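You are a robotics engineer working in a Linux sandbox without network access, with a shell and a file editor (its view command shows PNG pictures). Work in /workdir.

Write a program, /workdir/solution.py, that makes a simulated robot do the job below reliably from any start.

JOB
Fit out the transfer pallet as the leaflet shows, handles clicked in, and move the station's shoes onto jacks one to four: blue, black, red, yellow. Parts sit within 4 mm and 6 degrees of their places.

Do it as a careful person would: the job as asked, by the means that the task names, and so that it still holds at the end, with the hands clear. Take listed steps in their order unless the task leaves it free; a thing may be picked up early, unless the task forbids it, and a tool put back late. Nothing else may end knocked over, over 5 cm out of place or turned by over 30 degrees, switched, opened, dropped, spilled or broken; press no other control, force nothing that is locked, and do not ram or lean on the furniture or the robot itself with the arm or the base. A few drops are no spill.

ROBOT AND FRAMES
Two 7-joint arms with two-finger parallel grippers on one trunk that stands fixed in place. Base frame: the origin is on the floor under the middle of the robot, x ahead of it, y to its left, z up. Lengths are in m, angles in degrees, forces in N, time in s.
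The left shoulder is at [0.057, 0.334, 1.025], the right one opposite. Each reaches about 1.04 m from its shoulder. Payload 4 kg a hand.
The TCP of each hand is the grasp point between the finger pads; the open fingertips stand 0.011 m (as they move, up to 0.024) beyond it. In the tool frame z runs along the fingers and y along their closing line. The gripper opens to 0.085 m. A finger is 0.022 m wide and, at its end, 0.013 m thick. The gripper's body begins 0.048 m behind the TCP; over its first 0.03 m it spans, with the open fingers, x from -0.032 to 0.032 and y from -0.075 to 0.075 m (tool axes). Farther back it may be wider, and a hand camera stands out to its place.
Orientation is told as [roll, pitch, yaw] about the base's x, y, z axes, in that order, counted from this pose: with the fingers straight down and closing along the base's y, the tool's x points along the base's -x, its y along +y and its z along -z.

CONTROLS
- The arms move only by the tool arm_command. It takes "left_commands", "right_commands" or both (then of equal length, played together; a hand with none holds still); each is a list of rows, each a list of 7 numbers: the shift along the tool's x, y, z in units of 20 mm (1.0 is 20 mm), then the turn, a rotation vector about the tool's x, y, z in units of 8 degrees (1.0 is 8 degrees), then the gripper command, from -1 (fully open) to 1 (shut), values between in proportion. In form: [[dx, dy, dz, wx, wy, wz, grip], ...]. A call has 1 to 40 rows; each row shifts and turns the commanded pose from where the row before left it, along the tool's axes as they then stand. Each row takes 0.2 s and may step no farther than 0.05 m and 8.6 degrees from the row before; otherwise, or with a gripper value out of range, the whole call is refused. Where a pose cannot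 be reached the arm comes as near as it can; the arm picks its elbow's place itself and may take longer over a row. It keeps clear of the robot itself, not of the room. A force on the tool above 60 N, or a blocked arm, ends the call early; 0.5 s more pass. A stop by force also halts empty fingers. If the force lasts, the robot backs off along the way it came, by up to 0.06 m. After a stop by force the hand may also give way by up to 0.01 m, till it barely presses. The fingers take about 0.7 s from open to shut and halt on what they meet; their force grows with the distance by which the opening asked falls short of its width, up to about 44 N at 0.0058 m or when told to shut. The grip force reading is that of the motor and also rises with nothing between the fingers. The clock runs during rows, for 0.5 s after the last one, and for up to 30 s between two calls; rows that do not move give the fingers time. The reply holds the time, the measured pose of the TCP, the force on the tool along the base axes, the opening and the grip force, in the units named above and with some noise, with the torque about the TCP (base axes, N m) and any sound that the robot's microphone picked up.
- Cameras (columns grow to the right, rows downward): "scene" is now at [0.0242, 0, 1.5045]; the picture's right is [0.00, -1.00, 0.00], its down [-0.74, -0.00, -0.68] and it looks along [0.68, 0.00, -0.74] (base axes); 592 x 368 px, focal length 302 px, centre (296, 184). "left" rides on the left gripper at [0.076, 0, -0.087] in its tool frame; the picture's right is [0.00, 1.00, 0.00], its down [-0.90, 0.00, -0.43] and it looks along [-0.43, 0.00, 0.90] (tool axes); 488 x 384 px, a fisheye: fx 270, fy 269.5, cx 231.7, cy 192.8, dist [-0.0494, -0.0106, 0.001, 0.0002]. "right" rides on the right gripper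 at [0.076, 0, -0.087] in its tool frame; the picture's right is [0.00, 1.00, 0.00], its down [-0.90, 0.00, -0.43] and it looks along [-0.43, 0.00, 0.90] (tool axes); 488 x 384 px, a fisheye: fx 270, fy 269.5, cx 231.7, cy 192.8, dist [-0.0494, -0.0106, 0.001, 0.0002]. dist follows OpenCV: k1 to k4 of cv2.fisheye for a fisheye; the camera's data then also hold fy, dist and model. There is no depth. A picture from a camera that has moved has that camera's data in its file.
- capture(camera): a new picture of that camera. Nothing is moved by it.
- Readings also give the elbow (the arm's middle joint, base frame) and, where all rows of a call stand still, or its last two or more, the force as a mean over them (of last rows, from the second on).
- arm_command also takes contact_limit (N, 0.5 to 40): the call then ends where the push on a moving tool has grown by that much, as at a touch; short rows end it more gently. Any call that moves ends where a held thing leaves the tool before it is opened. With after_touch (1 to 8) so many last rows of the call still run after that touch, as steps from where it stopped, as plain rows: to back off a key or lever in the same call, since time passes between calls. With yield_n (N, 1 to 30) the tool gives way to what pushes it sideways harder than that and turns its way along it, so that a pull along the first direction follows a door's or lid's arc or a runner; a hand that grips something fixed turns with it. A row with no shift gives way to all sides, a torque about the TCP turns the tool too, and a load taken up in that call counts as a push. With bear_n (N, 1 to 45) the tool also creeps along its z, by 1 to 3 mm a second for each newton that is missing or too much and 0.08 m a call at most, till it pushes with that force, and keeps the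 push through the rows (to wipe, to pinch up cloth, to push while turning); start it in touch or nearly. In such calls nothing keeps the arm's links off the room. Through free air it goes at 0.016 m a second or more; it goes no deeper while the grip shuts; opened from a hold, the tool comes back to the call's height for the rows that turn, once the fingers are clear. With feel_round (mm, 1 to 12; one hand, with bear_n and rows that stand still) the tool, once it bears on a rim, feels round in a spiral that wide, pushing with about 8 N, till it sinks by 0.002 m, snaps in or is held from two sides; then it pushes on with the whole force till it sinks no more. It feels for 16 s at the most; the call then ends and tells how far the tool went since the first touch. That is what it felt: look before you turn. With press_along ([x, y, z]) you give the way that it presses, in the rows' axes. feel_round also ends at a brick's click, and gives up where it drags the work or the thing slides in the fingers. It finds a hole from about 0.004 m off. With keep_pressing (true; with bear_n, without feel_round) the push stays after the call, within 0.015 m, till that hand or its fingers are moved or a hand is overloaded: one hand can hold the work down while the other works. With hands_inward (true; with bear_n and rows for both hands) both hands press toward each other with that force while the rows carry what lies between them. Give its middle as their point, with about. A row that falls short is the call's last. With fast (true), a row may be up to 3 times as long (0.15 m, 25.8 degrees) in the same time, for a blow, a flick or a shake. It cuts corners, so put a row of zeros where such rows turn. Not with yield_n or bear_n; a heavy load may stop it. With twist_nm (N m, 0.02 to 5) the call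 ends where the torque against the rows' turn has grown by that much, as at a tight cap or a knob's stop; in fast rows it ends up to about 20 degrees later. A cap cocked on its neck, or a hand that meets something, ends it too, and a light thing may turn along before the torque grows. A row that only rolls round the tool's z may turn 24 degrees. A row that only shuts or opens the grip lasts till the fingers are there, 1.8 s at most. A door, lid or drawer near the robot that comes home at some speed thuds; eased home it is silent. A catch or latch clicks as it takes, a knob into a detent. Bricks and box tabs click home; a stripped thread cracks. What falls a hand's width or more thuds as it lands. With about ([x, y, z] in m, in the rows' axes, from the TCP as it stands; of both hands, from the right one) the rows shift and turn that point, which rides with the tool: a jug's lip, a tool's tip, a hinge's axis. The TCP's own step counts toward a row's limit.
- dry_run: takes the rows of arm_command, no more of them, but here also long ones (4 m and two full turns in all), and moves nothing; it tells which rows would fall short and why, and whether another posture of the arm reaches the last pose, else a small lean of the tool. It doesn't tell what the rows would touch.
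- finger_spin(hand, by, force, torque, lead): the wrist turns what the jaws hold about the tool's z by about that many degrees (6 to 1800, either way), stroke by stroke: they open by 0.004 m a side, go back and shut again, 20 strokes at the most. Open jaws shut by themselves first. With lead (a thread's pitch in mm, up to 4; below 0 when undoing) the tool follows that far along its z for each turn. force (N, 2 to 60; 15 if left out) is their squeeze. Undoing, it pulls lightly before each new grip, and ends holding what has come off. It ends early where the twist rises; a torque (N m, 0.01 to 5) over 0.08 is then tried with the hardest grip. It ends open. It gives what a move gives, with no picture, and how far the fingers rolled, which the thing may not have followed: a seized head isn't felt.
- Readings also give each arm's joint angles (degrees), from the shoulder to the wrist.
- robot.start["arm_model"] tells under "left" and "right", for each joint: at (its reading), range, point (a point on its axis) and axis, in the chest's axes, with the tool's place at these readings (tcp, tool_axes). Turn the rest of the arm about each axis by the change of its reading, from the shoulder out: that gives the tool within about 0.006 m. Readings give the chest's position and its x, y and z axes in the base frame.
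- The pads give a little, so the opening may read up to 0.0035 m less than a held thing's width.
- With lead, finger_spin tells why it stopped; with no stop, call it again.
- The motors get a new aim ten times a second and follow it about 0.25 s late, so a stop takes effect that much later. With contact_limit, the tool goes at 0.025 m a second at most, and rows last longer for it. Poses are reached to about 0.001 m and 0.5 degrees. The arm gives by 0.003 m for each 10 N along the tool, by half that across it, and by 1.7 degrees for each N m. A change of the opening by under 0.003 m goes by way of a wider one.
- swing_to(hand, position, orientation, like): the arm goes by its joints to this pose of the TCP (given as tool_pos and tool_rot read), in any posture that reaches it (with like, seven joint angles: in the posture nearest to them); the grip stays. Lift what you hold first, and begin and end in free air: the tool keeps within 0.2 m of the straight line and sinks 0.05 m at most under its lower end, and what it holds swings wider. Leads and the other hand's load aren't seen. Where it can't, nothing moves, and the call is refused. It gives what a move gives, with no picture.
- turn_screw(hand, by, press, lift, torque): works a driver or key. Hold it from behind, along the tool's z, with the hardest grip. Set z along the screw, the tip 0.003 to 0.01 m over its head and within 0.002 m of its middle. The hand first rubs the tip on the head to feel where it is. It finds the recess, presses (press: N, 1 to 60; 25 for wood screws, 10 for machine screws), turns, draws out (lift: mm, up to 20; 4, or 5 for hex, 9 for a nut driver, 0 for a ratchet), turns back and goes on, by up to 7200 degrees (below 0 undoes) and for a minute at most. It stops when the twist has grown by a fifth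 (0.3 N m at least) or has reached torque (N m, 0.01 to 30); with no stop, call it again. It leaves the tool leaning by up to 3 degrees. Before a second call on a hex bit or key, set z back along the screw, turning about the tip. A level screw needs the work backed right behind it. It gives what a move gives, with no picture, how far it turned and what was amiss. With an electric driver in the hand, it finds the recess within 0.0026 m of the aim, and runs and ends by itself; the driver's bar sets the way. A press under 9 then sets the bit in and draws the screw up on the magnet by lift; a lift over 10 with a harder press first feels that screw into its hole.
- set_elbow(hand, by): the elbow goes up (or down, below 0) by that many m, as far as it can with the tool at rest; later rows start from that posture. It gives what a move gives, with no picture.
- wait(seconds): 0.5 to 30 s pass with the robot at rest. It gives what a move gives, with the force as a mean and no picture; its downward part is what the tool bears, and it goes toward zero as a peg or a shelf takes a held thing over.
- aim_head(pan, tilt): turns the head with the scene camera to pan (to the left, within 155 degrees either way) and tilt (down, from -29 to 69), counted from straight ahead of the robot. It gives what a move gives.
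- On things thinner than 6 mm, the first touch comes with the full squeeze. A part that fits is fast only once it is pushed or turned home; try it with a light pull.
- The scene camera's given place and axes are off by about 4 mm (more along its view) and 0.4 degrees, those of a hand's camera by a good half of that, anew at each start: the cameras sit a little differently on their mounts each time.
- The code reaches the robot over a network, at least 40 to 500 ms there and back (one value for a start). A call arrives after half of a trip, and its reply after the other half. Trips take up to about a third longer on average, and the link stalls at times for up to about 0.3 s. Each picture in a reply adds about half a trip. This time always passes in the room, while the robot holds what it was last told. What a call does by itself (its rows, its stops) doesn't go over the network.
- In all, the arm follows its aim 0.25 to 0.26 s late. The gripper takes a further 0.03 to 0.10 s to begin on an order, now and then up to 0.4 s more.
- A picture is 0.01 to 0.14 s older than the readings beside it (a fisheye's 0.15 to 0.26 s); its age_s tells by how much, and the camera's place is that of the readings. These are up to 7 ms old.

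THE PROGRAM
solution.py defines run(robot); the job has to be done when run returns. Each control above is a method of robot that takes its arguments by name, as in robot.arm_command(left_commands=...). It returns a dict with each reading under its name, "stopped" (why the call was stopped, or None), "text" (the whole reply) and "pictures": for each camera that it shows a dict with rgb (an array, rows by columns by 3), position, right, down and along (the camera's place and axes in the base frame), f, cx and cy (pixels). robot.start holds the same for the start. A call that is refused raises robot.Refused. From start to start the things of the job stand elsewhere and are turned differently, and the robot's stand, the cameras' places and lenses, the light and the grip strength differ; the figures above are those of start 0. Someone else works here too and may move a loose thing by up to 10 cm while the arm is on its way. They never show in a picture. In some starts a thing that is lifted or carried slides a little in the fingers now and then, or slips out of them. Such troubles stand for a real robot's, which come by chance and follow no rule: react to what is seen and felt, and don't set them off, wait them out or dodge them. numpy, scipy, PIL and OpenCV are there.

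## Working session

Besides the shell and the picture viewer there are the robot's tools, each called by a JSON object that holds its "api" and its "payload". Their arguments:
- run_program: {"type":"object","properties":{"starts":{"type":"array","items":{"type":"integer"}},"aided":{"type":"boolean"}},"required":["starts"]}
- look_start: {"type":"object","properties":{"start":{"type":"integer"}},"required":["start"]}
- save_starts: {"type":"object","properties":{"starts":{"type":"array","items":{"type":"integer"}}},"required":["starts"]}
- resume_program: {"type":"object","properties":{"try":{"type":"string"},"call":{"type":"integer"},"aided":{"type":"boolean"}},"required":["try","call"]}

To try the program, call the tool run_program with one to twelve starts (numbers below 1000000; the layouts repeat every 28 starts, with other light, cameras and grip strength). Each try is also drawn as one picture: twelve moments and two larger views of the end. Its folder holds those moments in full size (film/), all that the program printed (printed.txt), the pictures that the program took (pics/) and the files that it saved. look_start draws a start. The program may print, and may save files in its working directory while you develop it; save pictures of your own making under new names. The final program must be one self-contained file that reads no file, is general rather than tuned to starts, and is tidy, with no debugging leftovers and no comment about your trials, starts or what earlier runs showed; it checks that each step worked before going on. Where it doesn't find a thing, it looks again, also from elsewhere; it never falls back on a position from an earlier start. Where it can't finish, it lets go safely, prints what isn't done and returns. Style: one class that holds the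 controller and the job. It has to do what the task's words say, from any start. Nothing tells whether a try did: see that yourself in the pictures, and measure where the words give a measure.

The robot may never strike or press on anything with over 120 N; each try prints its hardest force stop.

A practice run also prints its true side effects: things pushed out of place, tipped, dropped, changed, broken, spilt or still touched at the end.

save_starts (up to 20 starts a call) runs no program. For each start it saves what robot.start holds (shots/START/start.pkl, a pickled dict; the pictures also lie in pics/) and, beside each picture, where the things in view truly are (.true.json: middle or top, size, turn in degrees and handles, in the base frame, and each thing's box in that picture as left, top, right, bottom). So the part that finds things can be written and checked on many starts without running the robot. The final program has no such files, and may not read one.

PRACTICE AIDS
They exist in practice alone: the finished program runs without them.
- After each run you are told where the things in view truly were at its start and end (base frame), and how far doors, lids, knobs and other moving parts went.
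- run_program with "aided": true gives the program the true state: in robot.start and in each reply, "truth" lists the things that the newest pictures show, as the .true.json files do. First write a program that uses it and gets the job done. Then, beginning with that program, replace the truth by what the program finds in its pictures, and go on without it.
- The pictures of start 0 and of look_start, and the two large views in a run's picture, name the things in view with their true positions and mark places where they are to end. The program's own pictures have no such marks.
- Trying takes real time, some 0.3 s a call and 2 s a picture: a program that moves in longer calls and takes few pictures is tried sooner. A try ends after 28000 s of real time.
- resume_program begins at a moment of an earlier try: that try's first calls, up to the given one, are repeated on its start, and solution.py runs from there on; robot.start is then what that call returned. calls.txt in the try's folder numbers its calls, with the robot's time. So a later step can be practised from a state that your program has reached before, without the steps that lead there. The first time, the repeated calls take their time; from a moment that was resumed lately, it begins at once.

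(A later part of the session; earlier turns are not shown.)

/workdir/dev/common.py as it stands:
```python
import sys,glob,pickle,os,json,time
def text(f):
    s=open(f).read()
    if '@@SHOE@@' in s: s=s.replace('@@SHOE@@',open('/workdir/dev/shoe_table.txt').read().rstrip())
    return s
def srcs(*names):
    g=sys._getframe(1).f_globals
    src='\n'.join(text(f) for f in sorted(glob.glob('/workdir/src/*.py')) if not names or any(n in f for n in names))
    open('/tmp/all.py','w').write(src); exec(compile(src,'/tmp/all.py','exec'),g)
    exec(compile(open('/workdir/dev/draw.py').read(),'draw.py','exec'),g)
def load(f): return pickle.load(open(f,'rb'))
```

```bash
cd /workdir; cat dev/build.py dev/trace.py dev/replay.py dev/t18.py dev/t16.py; cat dev/shoe_table.txt
```

```text
"""build.py            final file
build.py trace [resume=runs/X/stateNNNN.z] [stop=N]"""
import sys,glob,base64; sys.path.insert(0,'/workdir/dev')
from common import text
src='\n'.join(text(f) for f in sorted(glob.glob('/workdir/src/*.py')))
for a in sys.argv[1:]:
    if a.startswith('resume='): src=src.replace('RESUME = None','RESUME = %r'%base64.b64encode(open(a[7:],'rb').read()).decode())
    elif a.startswith('stop='): src=src.replace('STOP_AFTER = None','STOP_AFTER = '+a[5:])
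    else: src+='\n'+text('/workdir/dev/%s.py'%a)
compile(src,'solution.py','exec')
open('/workdir/solution.py','w').write(src)

import pickle, time, base64, zlib, traceback
np.set_printoptions(precision=1, suppress=True, linewidth=220)
LOG = open('log.txt', 'w')
RESUME = None
STOP_AFTER = None


def log(*a):
    LOG.write(' '.join(str(v) for v in a) + '\n'); LOG.flush()


def ypr(f):
    return Rotation.from_matrix(f[:3, :3]).as_euler('ZYX', degrees=True)


def vec(v, d=1):
    return '[' + ' '.join('%g' % (round(float(x), d) + 0) for x in v) + ']'


def show(f):
    return vec(f[:3, 3] * 1000, 0) + vec(ypr(f), 0)


def delta(a, b, axes=None):
    R = np.eye(3) if axes is None else axes[:3, :3]
    return vec((b - a)[:3, 3] @ R * 1000) + vec(np.degrees(spin_of(b[:3, :3] @ a[:3, :3].T)) @ R)


class Proxy:
    def __init__(s, robot):
        s.r, s.start, s.Refused, s.n, s.t, s.pic, s.truth = robot, robot.start, robot.Refused, 0, 0, None, None

    def __getattr__(s, name):
        def call(**k):
            s.n += 1
            rep = getattr(s.r, name)(**k)
            s.t = rep.get('t', s.t)
            if name == 'capture':
                s.pic, s.truth = rep['pictures'][k['camera']], rep.get('truth')
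            extra = [l for l in rep['text'].split('\n') if l and not l.startswith(('t:', 'left_', 'right_', 'chest', 'head', 'left joints', 'right joints', 'stops so'))]
            extra = [l for l in extra if 'as much as was asked' not in l]
            if name != 'capture' and extra:
                log('      #%d' % s.n, name, '!', ' / '.join(extra)[:300])
            return rep
        return call


def nameof(shape):
    return next(n for n in ('handle', 'post', 'rest', 'pallet', 'station', 'rack', 'leaflet', 'leather', *SHOE_ORDER) if shape_of(n) is shape)


track0 = track


def track(views, shape, start, errors, axes=None):
    seen = track0(views, shape, start, errors, axes)
    mid = pose(shape.middle)
    log('    track', nameof(shape), 'pic', views[0].number, 'm%.2f l%.2f c%.1f' % (seen.match, seen.like, seen.covered),
        'tool' if axes is not None else 'base', delta(start @ mid, seen.frame @ mid, axes), truth_of(nameof(shape), seen.frame @ mid) if axes is None else '')
    pickle.dump((views[0].number, nameof(shape), start, errors, axes, seen.frame, [(nameof(t.shape), t.frame) for t in JOB.things() if t.shape is not shape or t.frame is not start]), TRACKS); TRACKS.flush()
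    return seen


def truth_of(name, mid):
    T = [t for t in JOB.robot.truth or [] if kind_of(name) in t['name']]
    if not T:
        return ''
    t = min(T, key=lambda t: np.linalg.norm(mid[:3, 3] - t['centre']))
    return 'T%s y%g t%s' % (vec((mid[:3, 3] - t['centre']) * 1000), t['yaw'], t['tilt'])


TRACKS, LOOKS = open('tracks.pkl', 'wb'), open('looks.pkl', 'wb')


def wrap(name, describe=None, result=None, indent=1):
    plain = getattr(Job, name)

    def method(self, *a, **k):
        if describe:
            log('  ' * indent + '#%d t%.0f' % (self.robot.n, self.robot.t), name, describe(self, *a, **k))
        T = time.time()
        try:
            r = plain(self, *a, **k)
        except RuntimeError as e:
            if indent == 0:
                log('  SETBACK', e)
            raise
        if result:
            log('  ' * indent + '#%d' % self.robot.n, name, '->', result(self, r, *a, **k), '(%.0fs)' % (time.time() - T) if time.time() - T > 3 else '')
        return r
    setattr(Job, name, method)


def tooldesc(hand, tool):
    z = tool[:3, 2]
    return 'tilt %.0f az %.0f str %.1f' % (np.degrees(np.arccos(np.clip(-z[2], -1, 1))), np.degrees(np.arctan2(z[1], z[0])), strain(hand, tool))


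def gdesc(g):
    return 'at %s z %s y %s w %.0f o %.0f' % (vec(carry(g.frame, (0, 0, fingertip(g.width))) * 1000, 0), vec(g.frame[:3, 2]), vec(g.frame[:3, 1]), g.width * 1000, g.opening * 1000)


def senddesc(s, r, hand, poses, **k):
    return '%s n%d %s %s F%s w%.1f %s' % (hand, len(poses), 'ok' if r else 'STOP', vec(s.aim[hand][:3, 3] * 1000, 0), vec(s.force(hand)), s.width(hand) * 1000, k.get('contact_limit', ''))


def snapshot(s):
    state = {k: v for k, v in vars(s).items() if k not in ('robot', 'reply', 'parts', 'fixtures')}
    state['parts'] = [{k: v for k, v in vars(p).items() if k != 'shape'} for p in s.parts]
    state['fixtures'] = {n: {k: v for k, v in vars(f).items() if k != 'shape'} for n, f in s.fixtures.items()}
    state['inland'] = s.inland.astype(np.float16)
    state['n'] = s.robot.n
    open('state%04d.z' % s.robot.n, 'wb').write(zlib.compress(pickle.dumps(state)))


step0, look0 = Job.step, Job.look


def step(s):
    snapshot(s)
    if STOP_AFTER and s.robot.n > STOP_AFTER:
        raise KeyboardInterrupt
    return step0(s)


def look(s, camera):
    v = look0(s, camera)
    v.number = s.robot.n
    pickle.dump((v.number, {k: x for k, x in s.robot.pic.items() if k != 'rgb'}, camera, v.frame, v.gain, dict(s.aim), {h: s.width(h) for h in HANDS},
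                 {h: s.reply[h + '_elbow'] for h in HANDS}, [(nameof(t.shape), t.frame) for t in s.things()], s.robot.truth, s.bench), LOOKS); LOOKS.flush()
    return v


Job.step, Job.look = step, look
VERBOSE = False
send0 = Job.send


def send(s, hand, poses, **k):
    r = send0(s, hand, poses, **k)
    if VERBOSE or not r:
        log('      #%d' % s.robot.n, senddesc(s, r, hand, poses, **k))
    return r


Job.send = send
wrap('settle', None, lambda s, r, hand, goal: delta(goal, s.aim[hand]), 2)
wrap('sight_load', None, lambda s, r, p: 'hold vs grip ' + delta(inverse(p.grip) @ pose(p.shape.middle), p.hold @ pose(p.shape.middle)) + ' ' + truth_of(p.name, p.frame @ pose(p.shape.middle)), 2)
wrap('survey', lambda s: '', lambda s, r: '\n' + '\n'.join('     %s %s' % (nameof(t.shape), show(t.frame)) for t in s.things()), 0)
wrap('fetch', lambda s, p, plan: '%s %s cost %.1f ' % (p.name, show(p.frame), plan.cost) + ('%s %s %s' % (plan.hand, gdesc(plan.grip), tooldesc(plan.hand, p.frame @ plan.grip.frame)) if np.isfinite(plan.cost) else ''), None, 0)
wrap('deliver', lambda s, p: p.name, None, 0)
wrap('search', lambda s, p: p.name, lambda s, r, p: ' '.join(q.name for q in s.parts if q.frame is None) + '| ' + (show(p.frame) if p.frame is not None else ''), 0)
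wrap('check', lambda s: '', None, 0)
wrap('hand_over', lambda s, p, plan: 'cost %.1f %s' % (plan.cost, gdesc(plan.taking)))
wrap('set_down', lambda s, p, plan: 'cost %.1f %s %s %s' % (plan.cost, plan.target.base, show(plan.target.frame), tooldesc(p.hand, plan.target.frame @ inverse(p.hold))))
wrap('lower', None, lambda s, r, p, seat, d: '%s over %.1f' % (r, 1000 * s.height_over(p, seat)), 2)
wrap('press_home', None, lambda s, r, p, seat, *a: '%s %s' % (r, delta(seat, p.frame)), 2)
wrap('lose', lambda s, p: '%s %s' % (p.name, show(p.frame) if p.frame is not None else ''), None, 2)
wrap('abandon', lambda s, p: p.name)
refit0 = Job.refit


def refit(s, views, name, errors):
    before = s.fixtures[name].frame
    r = refit0(s, views, name, errors)
    log('    refit', name, r, delta(before, s.fixtures[name].frame))
    return r


Job.refit = refit


def run(robot):
    global JOB
    proxy = Proxy(robot)
    if 'left_tool_pos' not in robot.start:
        proxy.start = proxy.wait(seconds=0.5)
    JOB = j = Job(proxy)
    if RESUME:
        state = pickle.loads(zlib.decompress(base64.b64decode(RESUME)))
        for p, q in zip(j.parts, state.pop('parts')):
            vars(p).update(q)
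        j.fixtures = {n: SimpleNamespace(shape=shape_of(n), **f) for n, f in state.pop('fixtures').items()}
        j.robot.n += state.pop('n')
        vars(j).update(state)
        j.inland = j.inland.astype(np.float32)
    T = time.time()
    try:
        j.run()
    except KeyboardInterrupt:
        pass
    except Exception:
        log(traceback.format_exc())
        raise
    log('END calls %d t %.0f real %.0f cpu %.0f' % (j.robot.n, j.robot.t, time.time() - T, time.process_time()))
import sys; sys.path.insert(0,'/workdir/dev')
from common import *
srcs()
from PIL import Image
def loadall(f):
    out=[]
    with open(f,'rb') as h:
        while True:
            try: out.append(pickle.load(h))
            except EOFError: return out
def ypr(f): return Rotation.from_matrix(f[:3,:3]).as_euler('ZYX',degrees=True)
def delta(a,b,axes=None):
    R=np.eye(3) if axes is None else axes[:3,:3]
    return np.r_[(b-a)[:3,3]@R*1000,np.degrees(spin_of(b[:3,:3]@a[:3,:3].T))@R]
class Run:
    def __init__(s,d):
        s.d=d if os.path.exists(d) else glob.glob('/workdir/runs/%s*'%d)[0]; L=loadall(s.d+'/looks.pkl'); s.looks={l[0]:l for l in L}
        pics=sorted([f for f in glob.glob(s.d+'/pics/*.png') if not os.path.basename(f).startswith('000_')],key=lambda f:int(os.path.basename(f).split('_')[0]))[-len(L):]
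        s.pics=dict(zip(s.looks,pics)); s.tracks={t[0]:t for t in loadall(s.d+'/tracks.pkl')}
    def view(s,n,things=None):
        _,p,cam,frame,gain,aim,width,elbows,T,truth,bench=s.looks[n]
        v=develop(dict(p,rgb=np.array(Image.open(s.pics[n]).convert('RGB'))),gain); v.camera,v.frame,v.hands,v.number,v.truth,v.aim,v.width,v.picture=cam,frame,[],n,truth,aim,width,p
        for h,tool in aim.items():
            e=np.array(elbows[h]); v.hands+=[(hand_shape(round(width[h]/MM)),tool),limb(shoulder(h),e),limb(e,backed(tool,WRIST)[:3,3])]
        v.things=[SimpleNamespace(name=a,shape=shape_of(a),frame=f) for a,f in (T if things is None else things)]; v.bench=bench
        return expect(v,v.things)
    def track(s,n):
        _,name,start,errors,axes,result,T=s.tracks[n]; return s.view(n,T),shape_of(name),start,errors,axes,result
    def state(s,n):
        import zlib; return pickle.loads(zlib.decompress(open(s.d+'/state%04d.z'%n,'rb').read()))
def hand_outline(v,im,k):
    h=v.camera
    for f,half in zip(*hand_blocks(round(v.width[h]/MM))):
        if f[2,3]<-0.06: continue
        P=project(v,carry(v.aim[h]@f,np.array(list(product((-1,1),repeat=3)))*half))
        for a in range(8):
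            for b in (1,2,4):
                if a&b: cv2.line(im,tuple(((P[a]+.5)*k-.5).astype(int)),tuple(((P[a-b]+.5)*k-.5).astype(int)),(255,80,80),1)
if __name__=='__main__':
    r=Run(sys.argv[1]); ims=[]
    for n in sys.argv[2:]:
        n=int(n)
        if n in r.tracks:
            v,shape,start,errors,axes,result=r.track(n); im=draw(v,shape,result,k=1.36,full=True)
        else:
            v=r.view(n); im=None
            for t in v.things: im=draw(v,t.shape,t.frame,k=1.36,full=True,im=im)
        cv2.putText(im,str(n),(10,25),0,0.8,(255,255,0),2); ims.append(im)
    save(sheet(ims))
import sys; sys.path.insert(0,'dev')
from t16 import *
def desc(hand,tool):
    z=tool[:3,2]; return 'tilt %.0f az %.0f str %.1f'%(np.degrees(np.arccos(-z[2])),np.degrees(np.arctan2(z[1],z[0])),strain(hand,tool))
def gdesc(g): return 'at %s z %s w %.0f o %.0f'%((carry(g.frame,(0,0,fingertip(g.width)))*1000).round(),g.frame[:3,2].round(1),g.width*1000,g.opening*1000)
def dry(j,verbose=True):
    out=[]; total=0
    for _ in range(60):
        T=time.time()
        held=[p for p in j.parts if p.hand]
        if held:
            p=held[0]; goals,clear=p.errand; p.moves+=0.5; plan=j.plan(p,goals if p.moves<MOST_MOVES else [],clear_of=clear)
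            if not np.isfinite(plan.cost): out.append('%s ABANDON'%p.name); p.hand=None; p.frame=p.last; p.moves=99; continue
            if plan.taking:
                if verbose: print('      hand-over cost %.1f'%plan.cost,gdesc(plan.taking),'|',desc(p.hand,plan.target@inverse(p.hold)),'|',desc(OTHER[p.hand],plan.target@plan.taking.frame),'%.1fs'%(time.time()-T))
                p.hand=OTHER[p.hand]; p.hold=inverse(plan.taking.frame); p.width=plan.taking.width; p.frame=plan.target; out.append('H')
            else:
                if verbose: print('      put on',plan.target.base,plan.target.frame[:3,3],'cost %.1f'%plan.cost,desc(p.hand,plan.target.frame@inverse(p.hold)),'rel %.0f'%(plan.release*1000),'%.1fs'%(time.time()-T))
                p.hand=None; p.frame=plan.target.frame; p.clicked=True; out.append({'pallet':'.','station':'S',None:'B'}[plan.target.base])
        elif pairs:=j.next_pairs():
            p,plan=j.choose(pairs); p.moves+=1
            if not np.isfinite(plan.cost): out.append(' %s NOPLAN'%p.name); p.moves=99; print(p.name,'NO PLAN',p.frame[:3,3]); continue
            if verbose: print(p.name,p.frame[:3,3],plan.hand,'cost %.1f'%plan.cost,gdesc(plan.grip),desc(plan.hand,p.frame@plan.grip.frame),'%.1fs'%(time.time()-T))
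            p.last=p.frame; p.hand=plan.hand; p.hold=inverse(plan.grip.frame); p.width=plan.grip.width; out.append(' %s%s%.0f'%(p.name[:3],plan.hand[0].upper(),plan.cost))
        else: break
    return ''.join(out)
if __name__=='__main__':
    for s in sys.argv[1:]: print(s,dry(world(int(s),False)))
import sys; sys.path.insert(0,'dev')
from common import *
srcs()
def ypr(f): return Rotation.from_matrix(f[:3,:3]).as_euler('ZYX',degrees=True)
class R: start={h+k:v for h in HANDS for k,v in (('_tool_pos',[0,0,1]),('_tool_rot',[0,0,0]))}
def truth(s):
    T={}
    for f in glob.glob('shots/%d/pics/*.true.json'%s):
        for t in json.load(open(f))['things']: T[(t['name'],tuple(t['centre']))]=t
    return list(T.values())
def go(s):
    T=time.time(); V=[rawview(load('runs/010_start%d/v%02d.pkl'%(s,k))) for k in (0,1,5,6,7,8,9,2,4,3,10,11,12)]
    j=Job(R); j.render(V)
    p=find_fixture(V[:7], shape_of('pallet'), 'yellow',0.764,0.55,0.95)
    P,M=calibrate(V,shape_of('pallet'),p.frame); print(s,'pallet q %.2f'%p.quality,P[:3,3]*1000,time.time()-T)
    for v in V: v.frame=v.raw@M[v.camera]
    ad=j.adopt
    def adopt(views,kind,shape,frame,bar):
        lost=j.lost(kind); c=j.render(nearest_views(views,carry(frame,shape.middle))) if lost else []; f=c and refine(c,shape,frame); ok=ad(views,kind,shape,frame,bar)
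        if ok:
            p=[p for p in lost if p.frame is not None][0]; mid=carry(frame,p.shape.middle); t=min((t for t in truth(s) if p.kind in t['name']),key=lambda t:np.linalg.norm(mid-t['centre']))
            if f.quality<0.58 or np.abs(mid-t['centre']).max()>0.002: print('   %-7s q %.2f like %.2f ag %.2f cov %.1f'%(p.name,f.quality,f.like,f.agreeing,f.covered),(mid-t['centre'])*1000,ypr(frame).round(),t['yaw'],t['tilt'],'%.0fs'%(time.time()-T))
        return ok
    j.adopt=adopt
    global refine
    r0=refine; seen=[]
    def rf(views,shape,frame,**k):
        f=r0(views,shape,frame,**k); kind=[n for n in ('leather','handle','rest','post') if shape_of(n) is shape][0].replace('leather','shoe')
        d=min(np.linalg.norm(carry(f.frame,shape.middle)-t['centre']) for t in TR if kind in t['name']); seen.append((kind,d,f)); return f
    TR=truth(s); refine=rf
    j.settle_in(V,P); refine=r0
    for k in TELLTALES:
        for lo,hi in ((0.006,0.03),(0.03,9)):
            c=sorted([x for x in seen if x[0]==k and lo<x[1]<hi and x[2].covered>0.9 and j.plausible(shape_of(k.replace('shoe','leather')),x[2].frame)],key=lambda x:-x[2].quality)[:1]
            for _,d,f in c: print('   false',k,'%d mm q %.2f like %.2f ag %.2f cov %.1f'%(d*1000,f.quality,f.like,f.agreeing,f.covered),f.frame[:3,3])
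    print(*[(n,((f.frame[:3,3]-P[:3,3])*1000).round().tolist(),float(ypr(f.frame)[0].round(1))) for n,f in j.fixtures.items()][1:])
    print('   lost',[p.name for p in j.parts if p.frame is None],time.time()-T)
    pickle.dump(({n:f.frame for n,f in j.fixtures.items()},[p.frame for p in j.parts],j.inland,j.bench,M),open('dev/world%d.pkl'%s,'wb'))
if __name__=='__main__':
    for s in sys.argv[1:]: go(int(s))
def world(s,views=True):
    F,P,inl,b,M=load('dev/world%d.pkl'%s); j=Job(R); j.inland,j.bench,j.mounts=inl,b,M
    j.fixtures={n:SimpleNamespace(shape=shape_of(n),frame=f) for n,f in F.items()}
    for p,f in zip(j.parts,P): p.frame=f
    if not views: return j
    V=[rawview(load('runs/010_start%d/v%02d.pkl'%(s,k))) for k in range(13)]
    for v in V: v.frame=v.raw@M[v.camera]
    j.render(V); return j,V
    [-148.3, 7.8, 75.5, 9.8, 75, 11.1, 68.7, 11.3, 63.6, 10.9, 60, 9.7, 59.5, 6.7, 4.7, 3.7, 4.1, 4.9, 5.8],
    [-145.6, 7.7, 77.8, 16.8, 76.4, 18.1, 69.8, 18, 62.6, 15.7, 56.8, 12.3, 56.1, 6.9, -2.2, -3.5, -2.5, 0.5, 3.3],
    [-139.5, 7.1, 80.3, 22.3, 78.2, 24.8, 70.8, 24.4, 61.6, 19.5, 53.8, 13.7, 53.9, 6.6, -8.5, -11.4, -9.5, -4.2, 0.7],
    [-130.9, 12.9, 82.7, 26.4, 80.5, 29.1, 72, 27.6, 61.7, 21.5, 53, 14.1, 52.5, -0.2, -13.6, -17.7, -14.4, -8.2, -1],
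    [-118.6, 17.5, 84.7, 29.3, 82.8, 32.8, 74.1, 30.3, 61.5, 23, 52, 13.8, 51.5, -7.2, -19.3, -24.1, -20.2, -12.5, -3.1],
    [-104.1, 20, 85.9, 30.2, 84.5, 34.8, 75.2, 31.5, 61.5, 23.3, 52.2, 13.1, 50.8, -13.2, -23.5, -28.9, -24.8, -15.9, -5.6],
    [-89.7, 19.9, 85.7, 29.5, 84.6, 34.2, 74.8, 30.8, 60.2, 21.4, 50.5, 11.3, 48.9, -16.1, -25.8, -30.9, -27.3, -17.3, -6.9],
    [-75.3, 18, 84.8, 27.1, 83.6, 31.4, 73.4, 27.6, 56.9, 19.2, 46, 10.1, 42.3, -16.7, -26, -30.6, -26.4, -17.4, -7.7],
    [-61.7, 13, 83.2, 21.7, 82.7, 25.9, 70.9, 23.1, 51.6, 15.8, 33.9, 8.9, 25.1, -14.6, -23.9, -28.7, -24.7, -16.3, -8.5],
    [-52.5, 9.3, 81.9, 16.8, 81.4, 21.4, 69.6, 19.6, 47.3, 12.8, 22.1, 10.3, 4, -12.4, -21.7, -26.5, -22.8, -14.2, -11.2],
    [-44.2, 7.4, 80.7, 14.8, 80.5, 19.2, 68.3, 18.2, 46.2, 11, 19.2, 8.7, 0, -10.9, -20.6, -24.9, -21.6, -12.2, -9.6],
    [-30.3, 7.4, 79.9, 15, 79.7, 18.5, 68.1, 18.3, 47.1, 12.3, 25.4, 8.6, 0, -9.4, -18.9, -22.5, -20.4, -12.6, -8.9],
    [-15.5, 9.2, 81, 17.6, 80.7, 20, 68.1, 20, 51.2, 14.6, 33.9, 8.7, 0, -9.7, -19, -22, -21.1, -14.8, -8.9],
    [-0.8, 9.7, 82, 19.1, 81.5, 21.4, 68.2, 21.4, 54.2, 17.2, 41.7, 8.8, 0, -9.4, -19.1, -22.4, -22.2, -17.3, -9.1],
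    [8.9, 7.4, 82, 18.5, 81.5, 20.6, 68.2, 20.5, 54.2, 16.5, 42.3, 8.7, 0, -7.1, -18.3, -21.4, -21.2, -16.7, -9.1],
    [17.2, 3.8, 82.2, 16.7, 81.5, 18.4, 68.2, 17.8, 53.3, 14.1, 38.1, 8.9, 0, -3.9, -16.4, -18.6, -18.2, -14.1, -9.3],
    [24.6, 0.3, 82.5, 12.9, 81.6, 14.7, 68.3, 13.8, 51.3, 10.5, 34.2, 5.2, 0, -0.3, -12.7, -14.6, -13.7, -10.8, -5.7],
    [28.3, 0.3, 82, 8, 81.7, 9.2, 68.4, 8.5, 50.4, 5.5, 32.4, 1.3, 22.7, -0.3, -7.6, -8.8, -8.4, -5.8, -2],
    [31.2, 0.3, 80.3, 1.8, 80.2, 2, 68.5, 1.7, 49.5, 1, 34.6, 0.5, 33.7, -0.3, -1.3, -1.5, -1.9, -1, -0.5]
```

```bash
cd /workdir; wc runs/013_start2/log.txt; grep -n -E "^#|SETBACK|hand_over|set_down|abandon|lower|press_home" runs/013_start2/log.txt | cut -c1-170 | head -130
```

```text
  713 11522 57731 runs/013_start2/log.txt
1:#55 t103 fetch handle [593 -481 743][90 0 0] cost 0.4 right at [-5 0 36] z [-0.3 0 -1] y [0 1 0] w 14 o 40 tilt 15 az -90 str 0.4
8:#71 t136 deliver handle
9:  #71 t136 set_down cost 0.0 pallet [760 -542 749][-180 0 0] tilt 15 az -1 str 0.0
15:    #79 lower -> True over -0.2 (5s)
18:    #81 press_home -> True [-0.3 -0.2 0.5][-0.3 -0.3 0] 
19:#85 t157 fetch rest [632 -122 739][61 0 0] cost 5.0 right at [9 0 76] z [0.5 0 -0.9] y [0 -1 0] w 30 o 56 tilt 30 az 61 str 0.3
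26:#100 t201 deliver rest
27:  #100 t201 set_down cost 4.4 None [630 260 739][45 0 0] tilt 30 az 45 str 0.0
32:    #108 lower -> True over 1.6 (4s)
33:    #108 press_home -> True [0.1 -0.3 1.6][-0.2 0.3 0] 
34:#112 t234 fetch handle [592 -355 743][91 0 0] cost 11.4 right at [23 0 56] z [-0.3 0 -1] y [0 -1 0] w 14 o 40 tilt 15 az -89 str 0.2
41:#127 t257 deliver handle
42:  #127 t257 hand_over cost 8.1 at [-19 0 52] z [0.9 0 -0.5] y [0 -1 0] w 14 o 40
51:#148 t298 deliver handle
52:  #148 t298 set_down cost 2.7 pallet [760 -148 750][0 0 0] tilt 61 az 0 str 1.1
58:    #154 lower -> True over 8.0 (3s)
62:    #160 press_home -> True [1.3 -1 -0.2][-0.3 -0.7 0.1] (7s)
63:#164 t323 fetch post [550 117 739][129 0 0] cost 0.6 right at [5 0 30] z [0.3 0 -1] y [0 -1 0] w 36 o 64 tilt 15 az 129 str 0.4
70:#180 t363 deliver post
71:  #180 t363 set_down cost 0.2 pallet [818 -388 750][0 0 0] tilt 15 az 1 str 0.2
78:    #188 lower -> False over 13.1 (5s)
84:    #194 lower -> False over 11.4 (3s)
87:    #197 lower -> False over 11.8 
90:    #200 lower -> False over 11.5 
93:    #206 lower -> False over 11.2 (5s)
96:    #212 lower -> True over -1.0 (6s)
97:    #212 press_home -> True [-0.7 0.3 -1][-0.1 -0.4 0] 
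98:#216 t414 fetch post [552 -101 739][72 0 0] cost 0.9 right at [3 0 37] z [0.3 0 -1] y [0 -1 0] w 36 o 64 tilt 15 az 72 str 0.2
105:#230 t440 deliver post
106:  #230 t440 set_down cost 0.6 pallet [818 -478 751][0 0 0] tilt 15 az 0 str 0.5
112:    #238 lower -> False over 12.6 (4s)
118:    #246 lower -> True over 3.1 (4s)
119:    #250 press_home -> True [0 0.1 -6.9][-0.3 -0.2 0] (4s)
120:#254 t473 fetch post [569 285 739][72 0 0] cost 6.1 left at [0 -5 27] z [0 -0.3 -1] y [-1 0 0] w 68 o 85 tilt 15 az -18 str 0.7
122:  SETBACK something near the post has moved
123:#260 t492 search red
124:#274 search -> | [763 352 755][115 12 -81] (19s)
125:#274 t513 fetch post [569 285 739][72 0 0] cost 6.1 left at [0 -5 27] z [0 -0.3 -1] y [-1 0 0] w 68 o 85 tilt 15 az -18 str 0.7
132:#288 t541 deliver post
133:  #288 t541 set_down cost 4.8 None [640 -120 739][90 0 0] tilt 15 az 1 str 0.2
140:  SETBACK the left hand did not get where it was sent
141:#291 t550 deliver post
142:  #291 t550 set_down cost 4.8 None [640 -120 739][90 0 0] tilt 15 az 1 str 0.2
149:  SETBACK the left hand did not get where it was sent
150:#294 t556 deliver post
151:  #294 t556 set_down cost 4.8 None [640 -120 739][90 0 0] tilt 15 az 1 str 0.2
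158:  SETBACK the left hand did not get where it was sent
159:#297 t561 deliver post
160:  #297 t561 set_down cost 4.8 None [640 -120 739][90 0 0] tilt 15 az 1 str 0.2
167:  SETBACK the left hand did not get where it was sent
168:#300 t567 deliver post
169:  #300 t567 set_down cost 4.8 None [640 -120 739][90 0 0] tilt 15 az 1 str 0.2
176:  SETBACK the left hand did not get where it was sent
177:#303 t572 deliver post
178:  #303 t572 set_down cost 4.8 None [640 -120 739][90 0 0] tilt 15 az 1 str 0.2
185:  SETBACK the left hand did not get where it was sent
186:#306 t578 deliver post
187:  #306 t578 set_down cost 4.8 None [640 -120 739][90 0 0] tilt 15 az 1 str 0.2
194:  SETBACK the left hand did not get where it was sent
195:#309 t584 deliver post
196:  #309 t584 set_down cost 4.8 None [640 -120 739][90 0 0] tilt 15 az 1 str 0.2
203:  SETBACK the left hand did not get where it was sent
204:#312 t590 deliver post
205:  #312 t590 set_down cost 4.8 None [640 -120 739][90 0 0] tilt 15 az 1 str 0.2
212:  SETBACK the left hand did not get where it was sent
213:#315 t597 deliver post
214:  #315 t597 set_down cost 4.8 None [640 -120 739][90 0 0] tilt 15 az 1 str 0.2
221:  SETBACK the left hand did not get where it was sent
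222:#318 t604 deliver post
223:  #318 t604 set_down cost 4.8 None [640 -120 739][90 0 0] tilt 15 az 1 str 0.2
230:  SETBACK the left hand did not get where it was sent
231:#321 t611 deliver post
232:  #321 t611 set_down cost 4.8 None [640 -120 739][90 0 0] tilt 15 az 1 str 0.2
239:  SETBACK the left hand did not get where it was sent
240:#324 t617 deliver post
241:  #324 t617 set_down cost 4.8 None [640 -120 739][90 0 0] tilt 15 az 1 str 0.2
248:  SETBACK the left hand did not get where it was sent
249:#327 t624 deliver post
250:  #327 t624 set_down cost 4.8 None [640 -120 739][90 0 0] tilt 15 az 1 str 0.2
257:  SETBACK the left hand did not get where it was sent
258:#330 t631 deliver post
259:  #330 t631 set_down cost 4.8 None [640 -120 739][90 0 0] tilt 15 az 1 str 0.2
266:  SETBACK the left hand did not get where it was sent
267:#333 t637 deliver post
268:  #333 t637 set_down cost 4.0 None [640 -120 739][90 0 0] tilt 15 az 1 str 0.2
275:  SETBACK the left hand did not get where it was sent
276:#336 t644 deliver post
277:  #336 t644 set_down cost 4.0 None [640 -120 739][90 0 0] tilt 15 az 1 str 0.2
284:  SETBACK the left hand did not get where it was sent
285:#339 t650 deliver post
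286:  #339 t650 set_down cost 4.0 None [640 -120 739][90 0 0] tilt 15 az 1 str 0.2
293:  SETBACK the left hand did not get where it was sent
294:#342 t657 deliver post
295:  #342 t657 abandon post
298:#346 t668 search post
299:#360 search -> | [570 281 739][72 0 0] (17s)
300:#360 t692 fetch post [658 333 739][-117 0 0] cost 7.7 left at [2 0 50] z [-0.5 0 -0.9] y [0 1 0] w 36 o 52 tilt 30 az 63 str 0.5
307:#375 t719 deliver post
308:  #375 t719 set_down cost 5.4 None [640 -200 739][90 0 0] tilt 30 az -90 str 0.4
315:  SETBACK the left hand did not get where it was sent
316:#378 t728 deliver post
317:  #378 t728 set_down cost 5.4 None [640 -200 739][90 0 0] tilt 30 az -90 str 0.4
324:  SETBACK the left hand did not get where it was sent
325:#381 t735 deliver post
326:  #381 t735 set_down cost 5.4 None [640 -200 739][90 0 0] tilt 30 az -90 str 0.4
333:  SETBACK the left hand did not get where it was sent
334:#384 t742 deliver post
335:  #384 t742 set_down cost 5.4 None [640 -200 739][90 0 0] tilt 30 az -90 str 0.4
342:  SETBACK the left hand did not get where it was sent
343:#387 t749 deliver post
344:  #387 t749 set_down cost 5.4 None [640 -200 739][90 0 0] tilt 30 az -90 str 0.4
351:  SETBACK the left hand did not get where it was sent
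352:#390 t756 deliver post
353:  #390 t756 set_down cost 5.4 None [640 -200 739][90 0 0] tilt 30 az -90 str 0.4
360:  SETBACK the left hand did not get where it was sent
361:#393 t763 deliver post
362:  #393 t763 set_down cost 5.4 None [640 -200 739][90 0 0] tilt 30 az -90 str 0.4
369:  SETBACK the left hand did not get where it was sent
370:#396 t769 deliver post
371:  #396 t769 set_down cost 5.4 None [640 -200 739][90 0 0] tilt 30 az -90 str 0.4
378:  SETBACK the left hand did not get where it was sent
379:#399 t776 deliver post
380:  #399 t776 set_down cost 5.4 None [640 -200 739][90 0 0] tilt 30 az -90 str 0.4
387:  SETBACK the left hand did not get where it was sent
388:#402 t782 deliver post
389:  #402 t782 set_down cost 5.4 None [640 -200 739][90 0 0] tilt 30 az -90 str 0.4
396:  SETBACK the left hand did not get where it was sent
397:#405 t789 deliver post
398:  #405 t789 set_down cost 5.4 None [640 -200 739][90 0 0] tilt 30 az -90 str 0.4
405:  SETBACK the left hand did not get where it was sent
```

```bash
cd /workdir; grep -n -A40 "arm_model" runs/004_start0/printed.txt | cut -c1-1800 | head -20; cat dev/common.py; ls runs/013_start2 | head -20; head -5 runs/013_start2/calls.txt | cut -c1-300
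```

```text
1:dict_keys(['stopped', 'text', 't', 'left_tool_pos', 'left_tool_rot', 'left_wrist_force', 'left_wrist_torque', 'left_gripper_width', 'left_grasp_force', 'left_joint angles', 'left_elbow', 'right_tool_pos', 'right_tool_rot', 'right_wrist_force', 'right_wrist_torque', 'right_gripper_width', 'right_grasp_force', 'right_joint angles', 'right_elbow', 'chest position', 'chest axes', 'head pan, tilt', 'truth', 'pictures', 'arm_model'])
2-{'left': {'at': [-33.18, 27.24, -68.31, 78.75, 25.24, 90.42, 147.45], 'range': [[-175.0, 175.0], [-126.0, 126.0], [-175.0, 175.0], [2.0, 145.0], [-175.0, 175.0], [-117.0, 117.0], [-175.0, 175.0]], 'point': [[0.06, 0.33, -0.1284], [0.0571, 0.3345, 0.0], [0.1342, 0.3925, 0.187], [0.2116, 0.4404, 0.3768], [0.3843, 0.3235, 0.3811], [0.4735, 0.2664, 0.3819], [0.4736, 0.2664, 0.2145]], 'axis': [[0.0, 0.0, -1.0], [-0.5473, 0.8369, 0.0], [0.3831, 0.2505, 0.8891], [0.4892, 0.7614, -0.4253], [0.8432, -0.5375, 0.0076], [0.5375, 0.8433, 0.0012], [0.0009, 0.0009, -1.0]], 'slides': [False, False, False, False, False, False, False], 'tcp': [0.4737, 0.2665, 0.0724], 'tool_axes': [[-1.0, -0.0007, -0.0009], [-0.0007, 1.0, 0.0009], [0.0009, 0.0009, -1.0]]}, 'right': {'at': [18.47, 23.14, -21.24, 77.42, 8.26, 80.89, 140.61], 'range': [[-175.0, 175.0], [-126.0, 126.0], [-175.0, 175.0], [2.0, 145.0], [-175.0, 175.0], [-117.0, 117.0], [-175.0, 175.0]], 'point': [[0.06, -0.33, -0.1284], [0.0617, -0.3351, 0.0], [0.1421, -0.315, 0.1935], [0.2166, -0.2838, 0.3878], [0.3717, -0.1481, 0.356], [0.4524, -0.0815, 0.3393], [0.4524, -0.0812, 0.1719]], 'axis': [[0.0, 0.0, 1.0], [-0.3168, 0.9485, 0.0], [-0.3727, -0.1245, -0.9196], [-0.6112, 0.7786, 0.1423], [-0.7626, -0.6274, 0.1571], [-0.6353, 0.7723, 0.0004], [-0.0007, -0.0011, 1.0]], 'slides': [False, False, False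, False, False, False, False], 'tcp': [0.4525, -0.081, 0.0298], 'tool_axes': [[-1.0, -0.0008, -0.0007], [-0.0008, 1.0, 0.0011], [0.0007, 0.0011, -1.0]]}}
3-[{'name': 'jack post', 'centre': [0.593, 0.455, 0.774], 'size': [0.036, 0.068, 0.067], 'yaw': 14.0, 'tilt': 0, 'foot_top_z': [0.74, 0.807]}, {'name': 'toe rest', 'centre': [0.525, -0.123, 0.788], 'size': [0.03, 0.012, 0.097], 'yaw': 36.0, 'tilt': 0, 'foot_top_z': [0.74, 0.837]}, {'name': 'jack post', 'centre': [0.593, 0.28, 0.778], 'size': [0.036, 0.068, 0.067], 'yaw': -90.0, 'tilt': 0, 'foot_top_z': [0.744, 0.811]}, {'name': 'toe rest', 'centre': [0.554, 0.344, 0.788], 'size': [0.03, 0.012, 0.097], 'yaw': 145.0, 'tilt': 0, 'foot_top_z': [0.74, 0.837]}, {'name': 'jack post', 'centre': [0.593, 0.21, 0.778], 'size': [0.036, 0.068, 0.067], 'yaw': -90.0, 'tilt': 0, 'foot_top_z': [0.744, 0.811]}, {'name': 'toe rest', 'centre': [0.544, -0.376, 0.788], 'size': [0.03, 0.012, 0.097], 'yaw': -138.0, 'tilt': 0, 'foot_top_z': [0.74, 0.837]}, {'name': 'jack post', 'centre': [0.593, 0.14, 0.778], 'size': [0.036, 0.068, 0.067], 'yaw': -90.0, 'tilt': 0, 'foot_top_z': [0.744, 0.811]}, {'name': 'toe rest', 'centre': [0.527, 0.104, 0.788], 'size': [0.03, 0.012, 0.097], 'yaw': 41.0, 'tilt': 0, 'foot_top_z': [0.74, 0.837]}, {'name': 'small lasted shoe', 'centre': [0.811, 0.449, 0.763], 'size': [0.182, 0.064, 0.087], 'yaw': -136.0, 'tilt': 79, 'foot_top_z': [0.714, 0.811]}, {'name': 'small lasted shoe', 'centre': [0.759, 0.281, 0.828], 'size': [0.182, 0.064, 0.087], 'yaw': 180.0, 'tilt': 0, 'foot_top_z': [0.784, 0.872]}, {'name': 'small lasted shoe', 'centre': [0.759, 0.193, 0.828], 'size': [0.182, 0.064, 0.087], 'yaw': 180.0, 'tilt': 0, 'foot_top_z': [0.784, 0.872]}, {'name': 'small lasted shoe', 'centre': [0.759, 0.105, 0.828], 'size': [0.182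, 0.064, 0.087], 'yaw': 180.0, 'tilt': 0, 'foot_top_z': [0.784, 0.872]}, {'name': 'pallet handle', 'centre': [0.593, -0.205, 0.774], 'size': [0.014,
4-['Refused', 'start']
5-left t 2.6 aim [0.45 0.45 1.1 ] at [0.4512, 0.4498, 1.0995] [0.1, 0.0, 0.0] F [-0.5, -0.2, -0.4] w 0.0856 gf 0.1 stop None pics []
6-     ["left joints allow a turn about the tool's z of: [30.0, -360.0]"]
7-t: 2.6
8-left_tool_pos: [0.4512, 0.4498, 1.0995]
9-left_tool_rot: [0.1, 0.0, 0.0]
10-left_wrist_force: [-0.5, -0.2, -0.4]
11-left_wrist_torque: [0.01, -0.01, -0.05]
12-left_gripper_width: 0.0856
13-left_grasp_force: 0.1
14-left_joint angles: [-63.0, 30.5, -78.4, 80.0, 29.9, 92.8, 168.0]
15-left_elbow: [0.1468, 0.5203, 1.3915]
16-right_tool_pos: [0.4524, -0.0804, 1.0551]
17-right_tool_rot: [0.1, 0.0, 0.1]
18-right_wrist_force: [0.7, 0.4, -0.3]
19-right_wrist_torque: [-0.02, 0.0, -0.03]
20-right_gripper_width: 0.0851
import sys,glob,pickle,os,json,time
def text(f):
    s=open(f).read()
    if '@@SHOE@@' in s: s=s.replace('@@SHOE@@',open('/workdir/dev/shoe_table.txt').read().rstrip())
    return s
def srcs(*names):
    g=sys._getframe(1).f_globals
    src='\n'.join(text(f) for f in sorted(glob.glob('/workdir/src/*.py')) if not names or any(n in f for n in names))
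    open('/tmp/all.py','w').write(src); exec(compile(src,'/tmp/all.py','exec'),g)
    exec(compile(open('/workdir/dev/draw.py').read(),'draw.py','exec'),g)
def load(f): return pickle.load(open(f,'rb'))
calls.txt
film
film.png
log.txt
looks.pkl
pics
printed.txt
solution.py
state0055.z
state0071.z
state0085.z
state0100.z
state0112.z
state0127.z
state0148.z
state0164.z
state0180.z
state0216.z
state0230.z
state0254.z
1 8.4 s arm_command
2 13.6 s arm_command
3 14.8 s wait
4 14.9 s capture
5 17.2 s arm_command
```

```bash
cd /workdir; sed -n 132,140p runs/013_start2/log.txt | cut -c1-400; sed -n 306,315p runs/013_start2/log.txt | cut -c1-400;  sed -n 420,713p runs/013_start2/log.txt | grep -E "^#|SETBACK|hand_over|set_down|abandon|lower|press_home" | cut -c1-150 | tail -100
```

```text
#288 t541 deliver post
  #288 t541 set_down cost 4.8 None [640 -120 739][90 0 0] tilt 15 az 1 str 0.2
      #289 arm_command ! left hand out of reach, approached as far as the arm can: row 10 (row 10: joint 1 at its end (1 is at the shoulder); short by 0.024 m and 1.0 degrees)
      #289 left n18 STOP [613 38 871] F[1 -0.7 -0.9] w67.5 
      #290 arm_command ! left hand out of reach, approached as far as the arm can: row 2 (row 2: joint 1 at its end (1 is at the shoulder); short by 0.027 m and 1.0 degrees)
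      #290 left n10 STOP [614 37 871] F[0.7 -0.6 -1.4] w67.5 
      #291 arm_command ! left hand out of reach, approached as far as the arm can: row 2 (row 2: joint 1 at its end (1 is at the shoulder); short by 0.031 m and 1.0 degrees)
      #291 left n9 STOP [615 36 870] F[-0.1 0.1 -1.3] w67.5 
  SETBACK the left hand did not get where it was sent
    #375 sight_load -> hold vs grip [0.9 0 0.1][-0.2 0.1 -0.1] T[0.4 0.1 -1.1] y153 t0 
#375 t719 deliver post
  #375 t719 set_down cost 5.4 None [640 -200 739][90 0 0] tilt 30 az -90 str 0.4
      #376 arm_command ! left hand out of reach, approached as far as the arm can: row 14 (row 14: joint 1 at its end (1 is at the shoulder); short by 0.019 m and 6.0 degrees)
      #376 left n27 STOP [647 87 953] F[0.1 -0.7 -1.8] w35.4 
      #377 arm_command ! left hand out of reach, approached as far as the arm can: row 2 (row 2: joint 1 at its end (1 is at the shoulder); short by 0.021 m and 6.0 degrees)
      #377 left n16 STOP [648 85 953] F[0.3 0.4 -0.7] w35.4 
      #378 arm_command ! left hand out of reach, approached as far as the arm can: row 2 (row 2: joint 1 at its end (1 is at the shoulder); short by 0.021 m and 6.0 degrees)
      #378 left n15 STOP [648 84 955] F[0.4 -0.2 -1.3] w35.4 
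  SETBACK the left hand did not get where it was sent
#497 t955 deliver rest
  #497 t955 set_down cost 0.3 pallet [702 -301 750][0 0 0] tilt 15 az -90 str 0.2
    #505 lower -> True over -0.3 (5s)
    #505 press_home -> True [0.1 -1.8 -0.3][-0.1 0.1 0.2] 
#509 t973 fetch rest [523 -345 739][20 0 0] cost 0.4 right at [0 5 67] z [0 0.3 -1] y [-1 0 0] w 12 o 40 tilt 15 az 110 str 0.1
#523 t995 deliver rest
  #523 t995 set_down cost 0.3 pallet [702 -388 750][0 0 0] tilt 15 az 89 str 0.2
    #529 lower -> False over 14.3 (4s)
    #537 lower -> True over 0.2 (6s)
    #537 press_home -> True [-2.1 0.2 0.2][0.1 0.1 -0.1] 
#541 t1019 fetch rest [548 -393 739][-26 0 0] cost 0.3 right at [0 0 74] z [0 0 -1] y [0 -1 0] w 30 o 56 tilt 0 az -22 str 0.0
#556 t1038 deliver rest
  #556 t1038 set_down cost 0.0 pallet [702 -476 750][0 0 0] tilt 0 az -19 str 0.0
    #561 lower -> True over 0.7 (4s)
    #561 press_home -> True [-0.4 -0.6 0.7][-0.2 -0.2 0.2] 
#565 t1052 fetch red [763 352 755][115 12 -81] cost 18.4 left at [-96 5 64] z [-0.5 0.9 0] y [0 0 -1] w 43 o 52 tilt 42 az -76 str 0.2
#581 t1092 deliver red
  #581 t1092 hand_over cost 14.1 at [-114 6 66] z [0.7 -0.7 -0.2] y [-0.2 0.2 -1] w 37 o 63
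#602 t1140 deliver red
  #602 t1140 set_down cost 4.0 pallet [818 -389 798][0 0 0] tilt 76 az -45 str 1.2
  SETBACK the red has left the right hand
#603 t1149 search red
#618 search -> rest| [834 -238 776][82 5 -79] (39s)
#618 t1172 search rest
#632 search -> | [703 -213 749][0 -3 0] (25s)
#632 t1216 fetch red [834 -238 776][82 5 -79] cost 53.0 right at [-111 7 67] z [0.3 0.9 -0.2] y [-0.1 -0.2 -1] w 39 o 48 tilt 10 az 65 str 0.4
  SETBACK something near the red has moved
#637 t1230 search rest
#652 search -> | [703 -213 750][-1 -3 0] (27s)
#652 t1251 fetch red [834 -238 776][82 5 -79] cost 53.0 right at [-111 7 67] z [0.3 0.9 -0.2] y [-0.1 -0.2 -1] w 39 o 48 tilt 10 az 65 str 0.4
  SETBACK something near the red has moved
#657 t1276 search rest
#672 search -> | [705 -215 750][1 -4 -1] (26s)
#672 t1297 fetch red [834 -238 776][82 5 -79] cost 53.3 right at [-113 1 67] z [0.3 0.9 -0.2] y [-0.1 -0.2 -1] w 37 o 52 tilt 10 az 65 str 0.4
  SETBACK something near the red has moved
#677 t1325 search rest
#692 search -> | [703 -214 750][-179 3 0] (23s)
#692 t1345 fetch red [834 -238 776][82 5 -79] cost 53.3 right at [-113 1 67] z [0.3 0.9 -0.2] y [-0.1 -0.2 -1] w 37 o 52 tilt 10 az 65 str 0.4
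  SETBACK something near the red has moved
#697 t1370 search rest
#712 search -> | [703 -213 748][-1 -3 0] (29s)
#712 t1391 fetch red [834 -238 776][82 5 -79] cost 53.0 right at [-111 7 67] z [0.3 0.9 -0.2] y [-0.1 -0.2 -1] w 39 o 48 tilt 10 az 65 str 0.4
  SETBACK something near the red has moved
#717 t1424 search rest
#732 search -> rest| [702 -389 749][180 0 0] (42s)
#732 t1444 search rest
#746 search -> | [703 -214 748][-1 -3 0] (24s)
#746 t1491 fetch red [834 -238 776][82 5 -79] cost 53.0 right at [-111 7 67] z [0.3 0.9 -0.2] y [-0.1 -0.2 -1] w 39 o 48 tilt 10 az 65 str 0.4
  SETBACK something near the red has moved
#751 t1510 search rest
#766 search -> | [703 -213 750][-180 3 0] (26s)
#766 t1528 fetch red [834 -238 776][82 5 -79] cost 53.0 right at [-111 7 67] z [0.3 0.9 -0.2] y [-0.1 -0.2 -1] w 39 o 48 tilt 10 az 65 str 0.4
  SETBACK something near the red has moved
#771 t1559 search rest
#786 search -> | [702 -477 749][1 0 0] (24s)
#786 t1577 fetch red [834 -238 776][82 5 -79] cost 52.8 right at [-109 13 66] z [0.3 0.9 -0.2] y [-0.1 -0.2 -1] w 40 o 52 tilt 10 az 65 str 0.4
  SETBACK something near the red has moved
#791 t1607 search rest
#806 search -> | [704 -213 751][180 4 -1] (23s)
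#806 t1626 fetch yellow [817 41 784][0 0 0] cost 1.0 right at [-3 -1 57] z [0.5 0 -0.9] y [0 -1 0] w 44 o 68 tilt 30 az 0 str 0.7
  SETBACK the yellow is not where it was
#815 t1655 search yellow
#831 search -> | [818 41 784][0 0 0] (21s)
#831 t1685 fetch yellow [818 41 784][0 0 0] cost 1.1 right at [-3 -1 57] z [0.5 0 -0.9] y [0 -1 0] w 44 o 68 tilt 30 az 0 str 0.7
  SETBACK the yellow is not where it was
#840 t1712 search yellow
#855 search -> | [817 41 784][0 0 0] (20s)
#855 t1742 fetch yellow [817 41 784][0 0 0] cost 1.1 right at [-3 -1 57] z [0.5 0 -0.9] y [0 -1 0] w 44 o 68 tilt 30 az 0 str 0.7
  SETBACK the yellow is not where it was
#864 t1768 search yellow
#879 search -> | [818 41 784][0 0 0] (21s)
#879 t1795 fetch yellow [818 41 784][0 0 0] cost 1.1 right at [-3 -1 57] z [0.5 0 -0.9] y [0 -1 0] w 44 o 68 tilt 30 az -0 str 0.7
  SETBACK the yellow is not where it was
#888 t1821 search yellow
#903 search -> | [818 41 784][0 0 0] (21s)
#903 t1849 fetch yellow [818 41 784][0 0 0] cost 1.1 right at [-3 -1 57] z [0.5 0 -0.9] y [0 -1 0] w 44 o 68 tilt 30 az 0 str 0.7
  SETBACK the yellow is not where it was
#912 t1875 search yellow
#927 search -> | [818 41 784][0 0 0] (18s)
#927 t1902 fetch yellow [818 41 784][0 0 0] cost 1.1 right at [-3 -1 57] z [0.5 0 -0.9] y [0 -1 0] w 44 o 68 tilt 30 az -0 str 0.7
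  SETBACK the yellow is not where it was
#936 t1928 search yellow
#951 search -> | [818 41 784][0 0 0] (23s)
#951 t1956 fetch yellow [818 41 784][0 0 0] cost 1.1 right at [-3 -1 57] z [0.5 0 -0.9] y [0 -1 0] w 44 o 68 tilt 30 az 0 str 0.7
  SETBACK the yellow is not where it was
#960 t1982 search yellow
#975 search -> | [818 41 784][0 0 0] (19s)
#975 t2008 fetch yellow [818 41 784][0 0 0] cost 1.1 right at [-3 -1 57] z [0.5 0 -0.9] y [0 -1 0] w 44 o 68 tilt 30 az -0 str 0.7
  SETBACK the yellow is not where it was
#984 t2034 search yellow
#999 search -> | [818 41 784][0 0 0] (19s)
#999 t2062 fetch yellow [818 41 784][0 0 0] cost 1.1 right at [-3 -1 57] z [0.5 0 -0.9] y [0 -1 0] w 44 o 68 tilt 30 az -0 str 0.7
  SETBACK the yellow is not where it was
#1008 t2089 search yellow
#1023 search -> | [818 41 784][0 0 0] (20s)
#1023 t2119 fetch yellow [818 41 784][0 0 0] cost 1.1 right at [-3 -1 57] z [0.5 0 -0.9] y [0 -1 0] w 44 o 68 tilt 30 az -0 str 0.7
  SETBACK the yellow is not where it was
#1032 t2142 search yellow
#1047 search -> | [818 41 784][0 0 0] (19s)
#1047 t2172 check 
```

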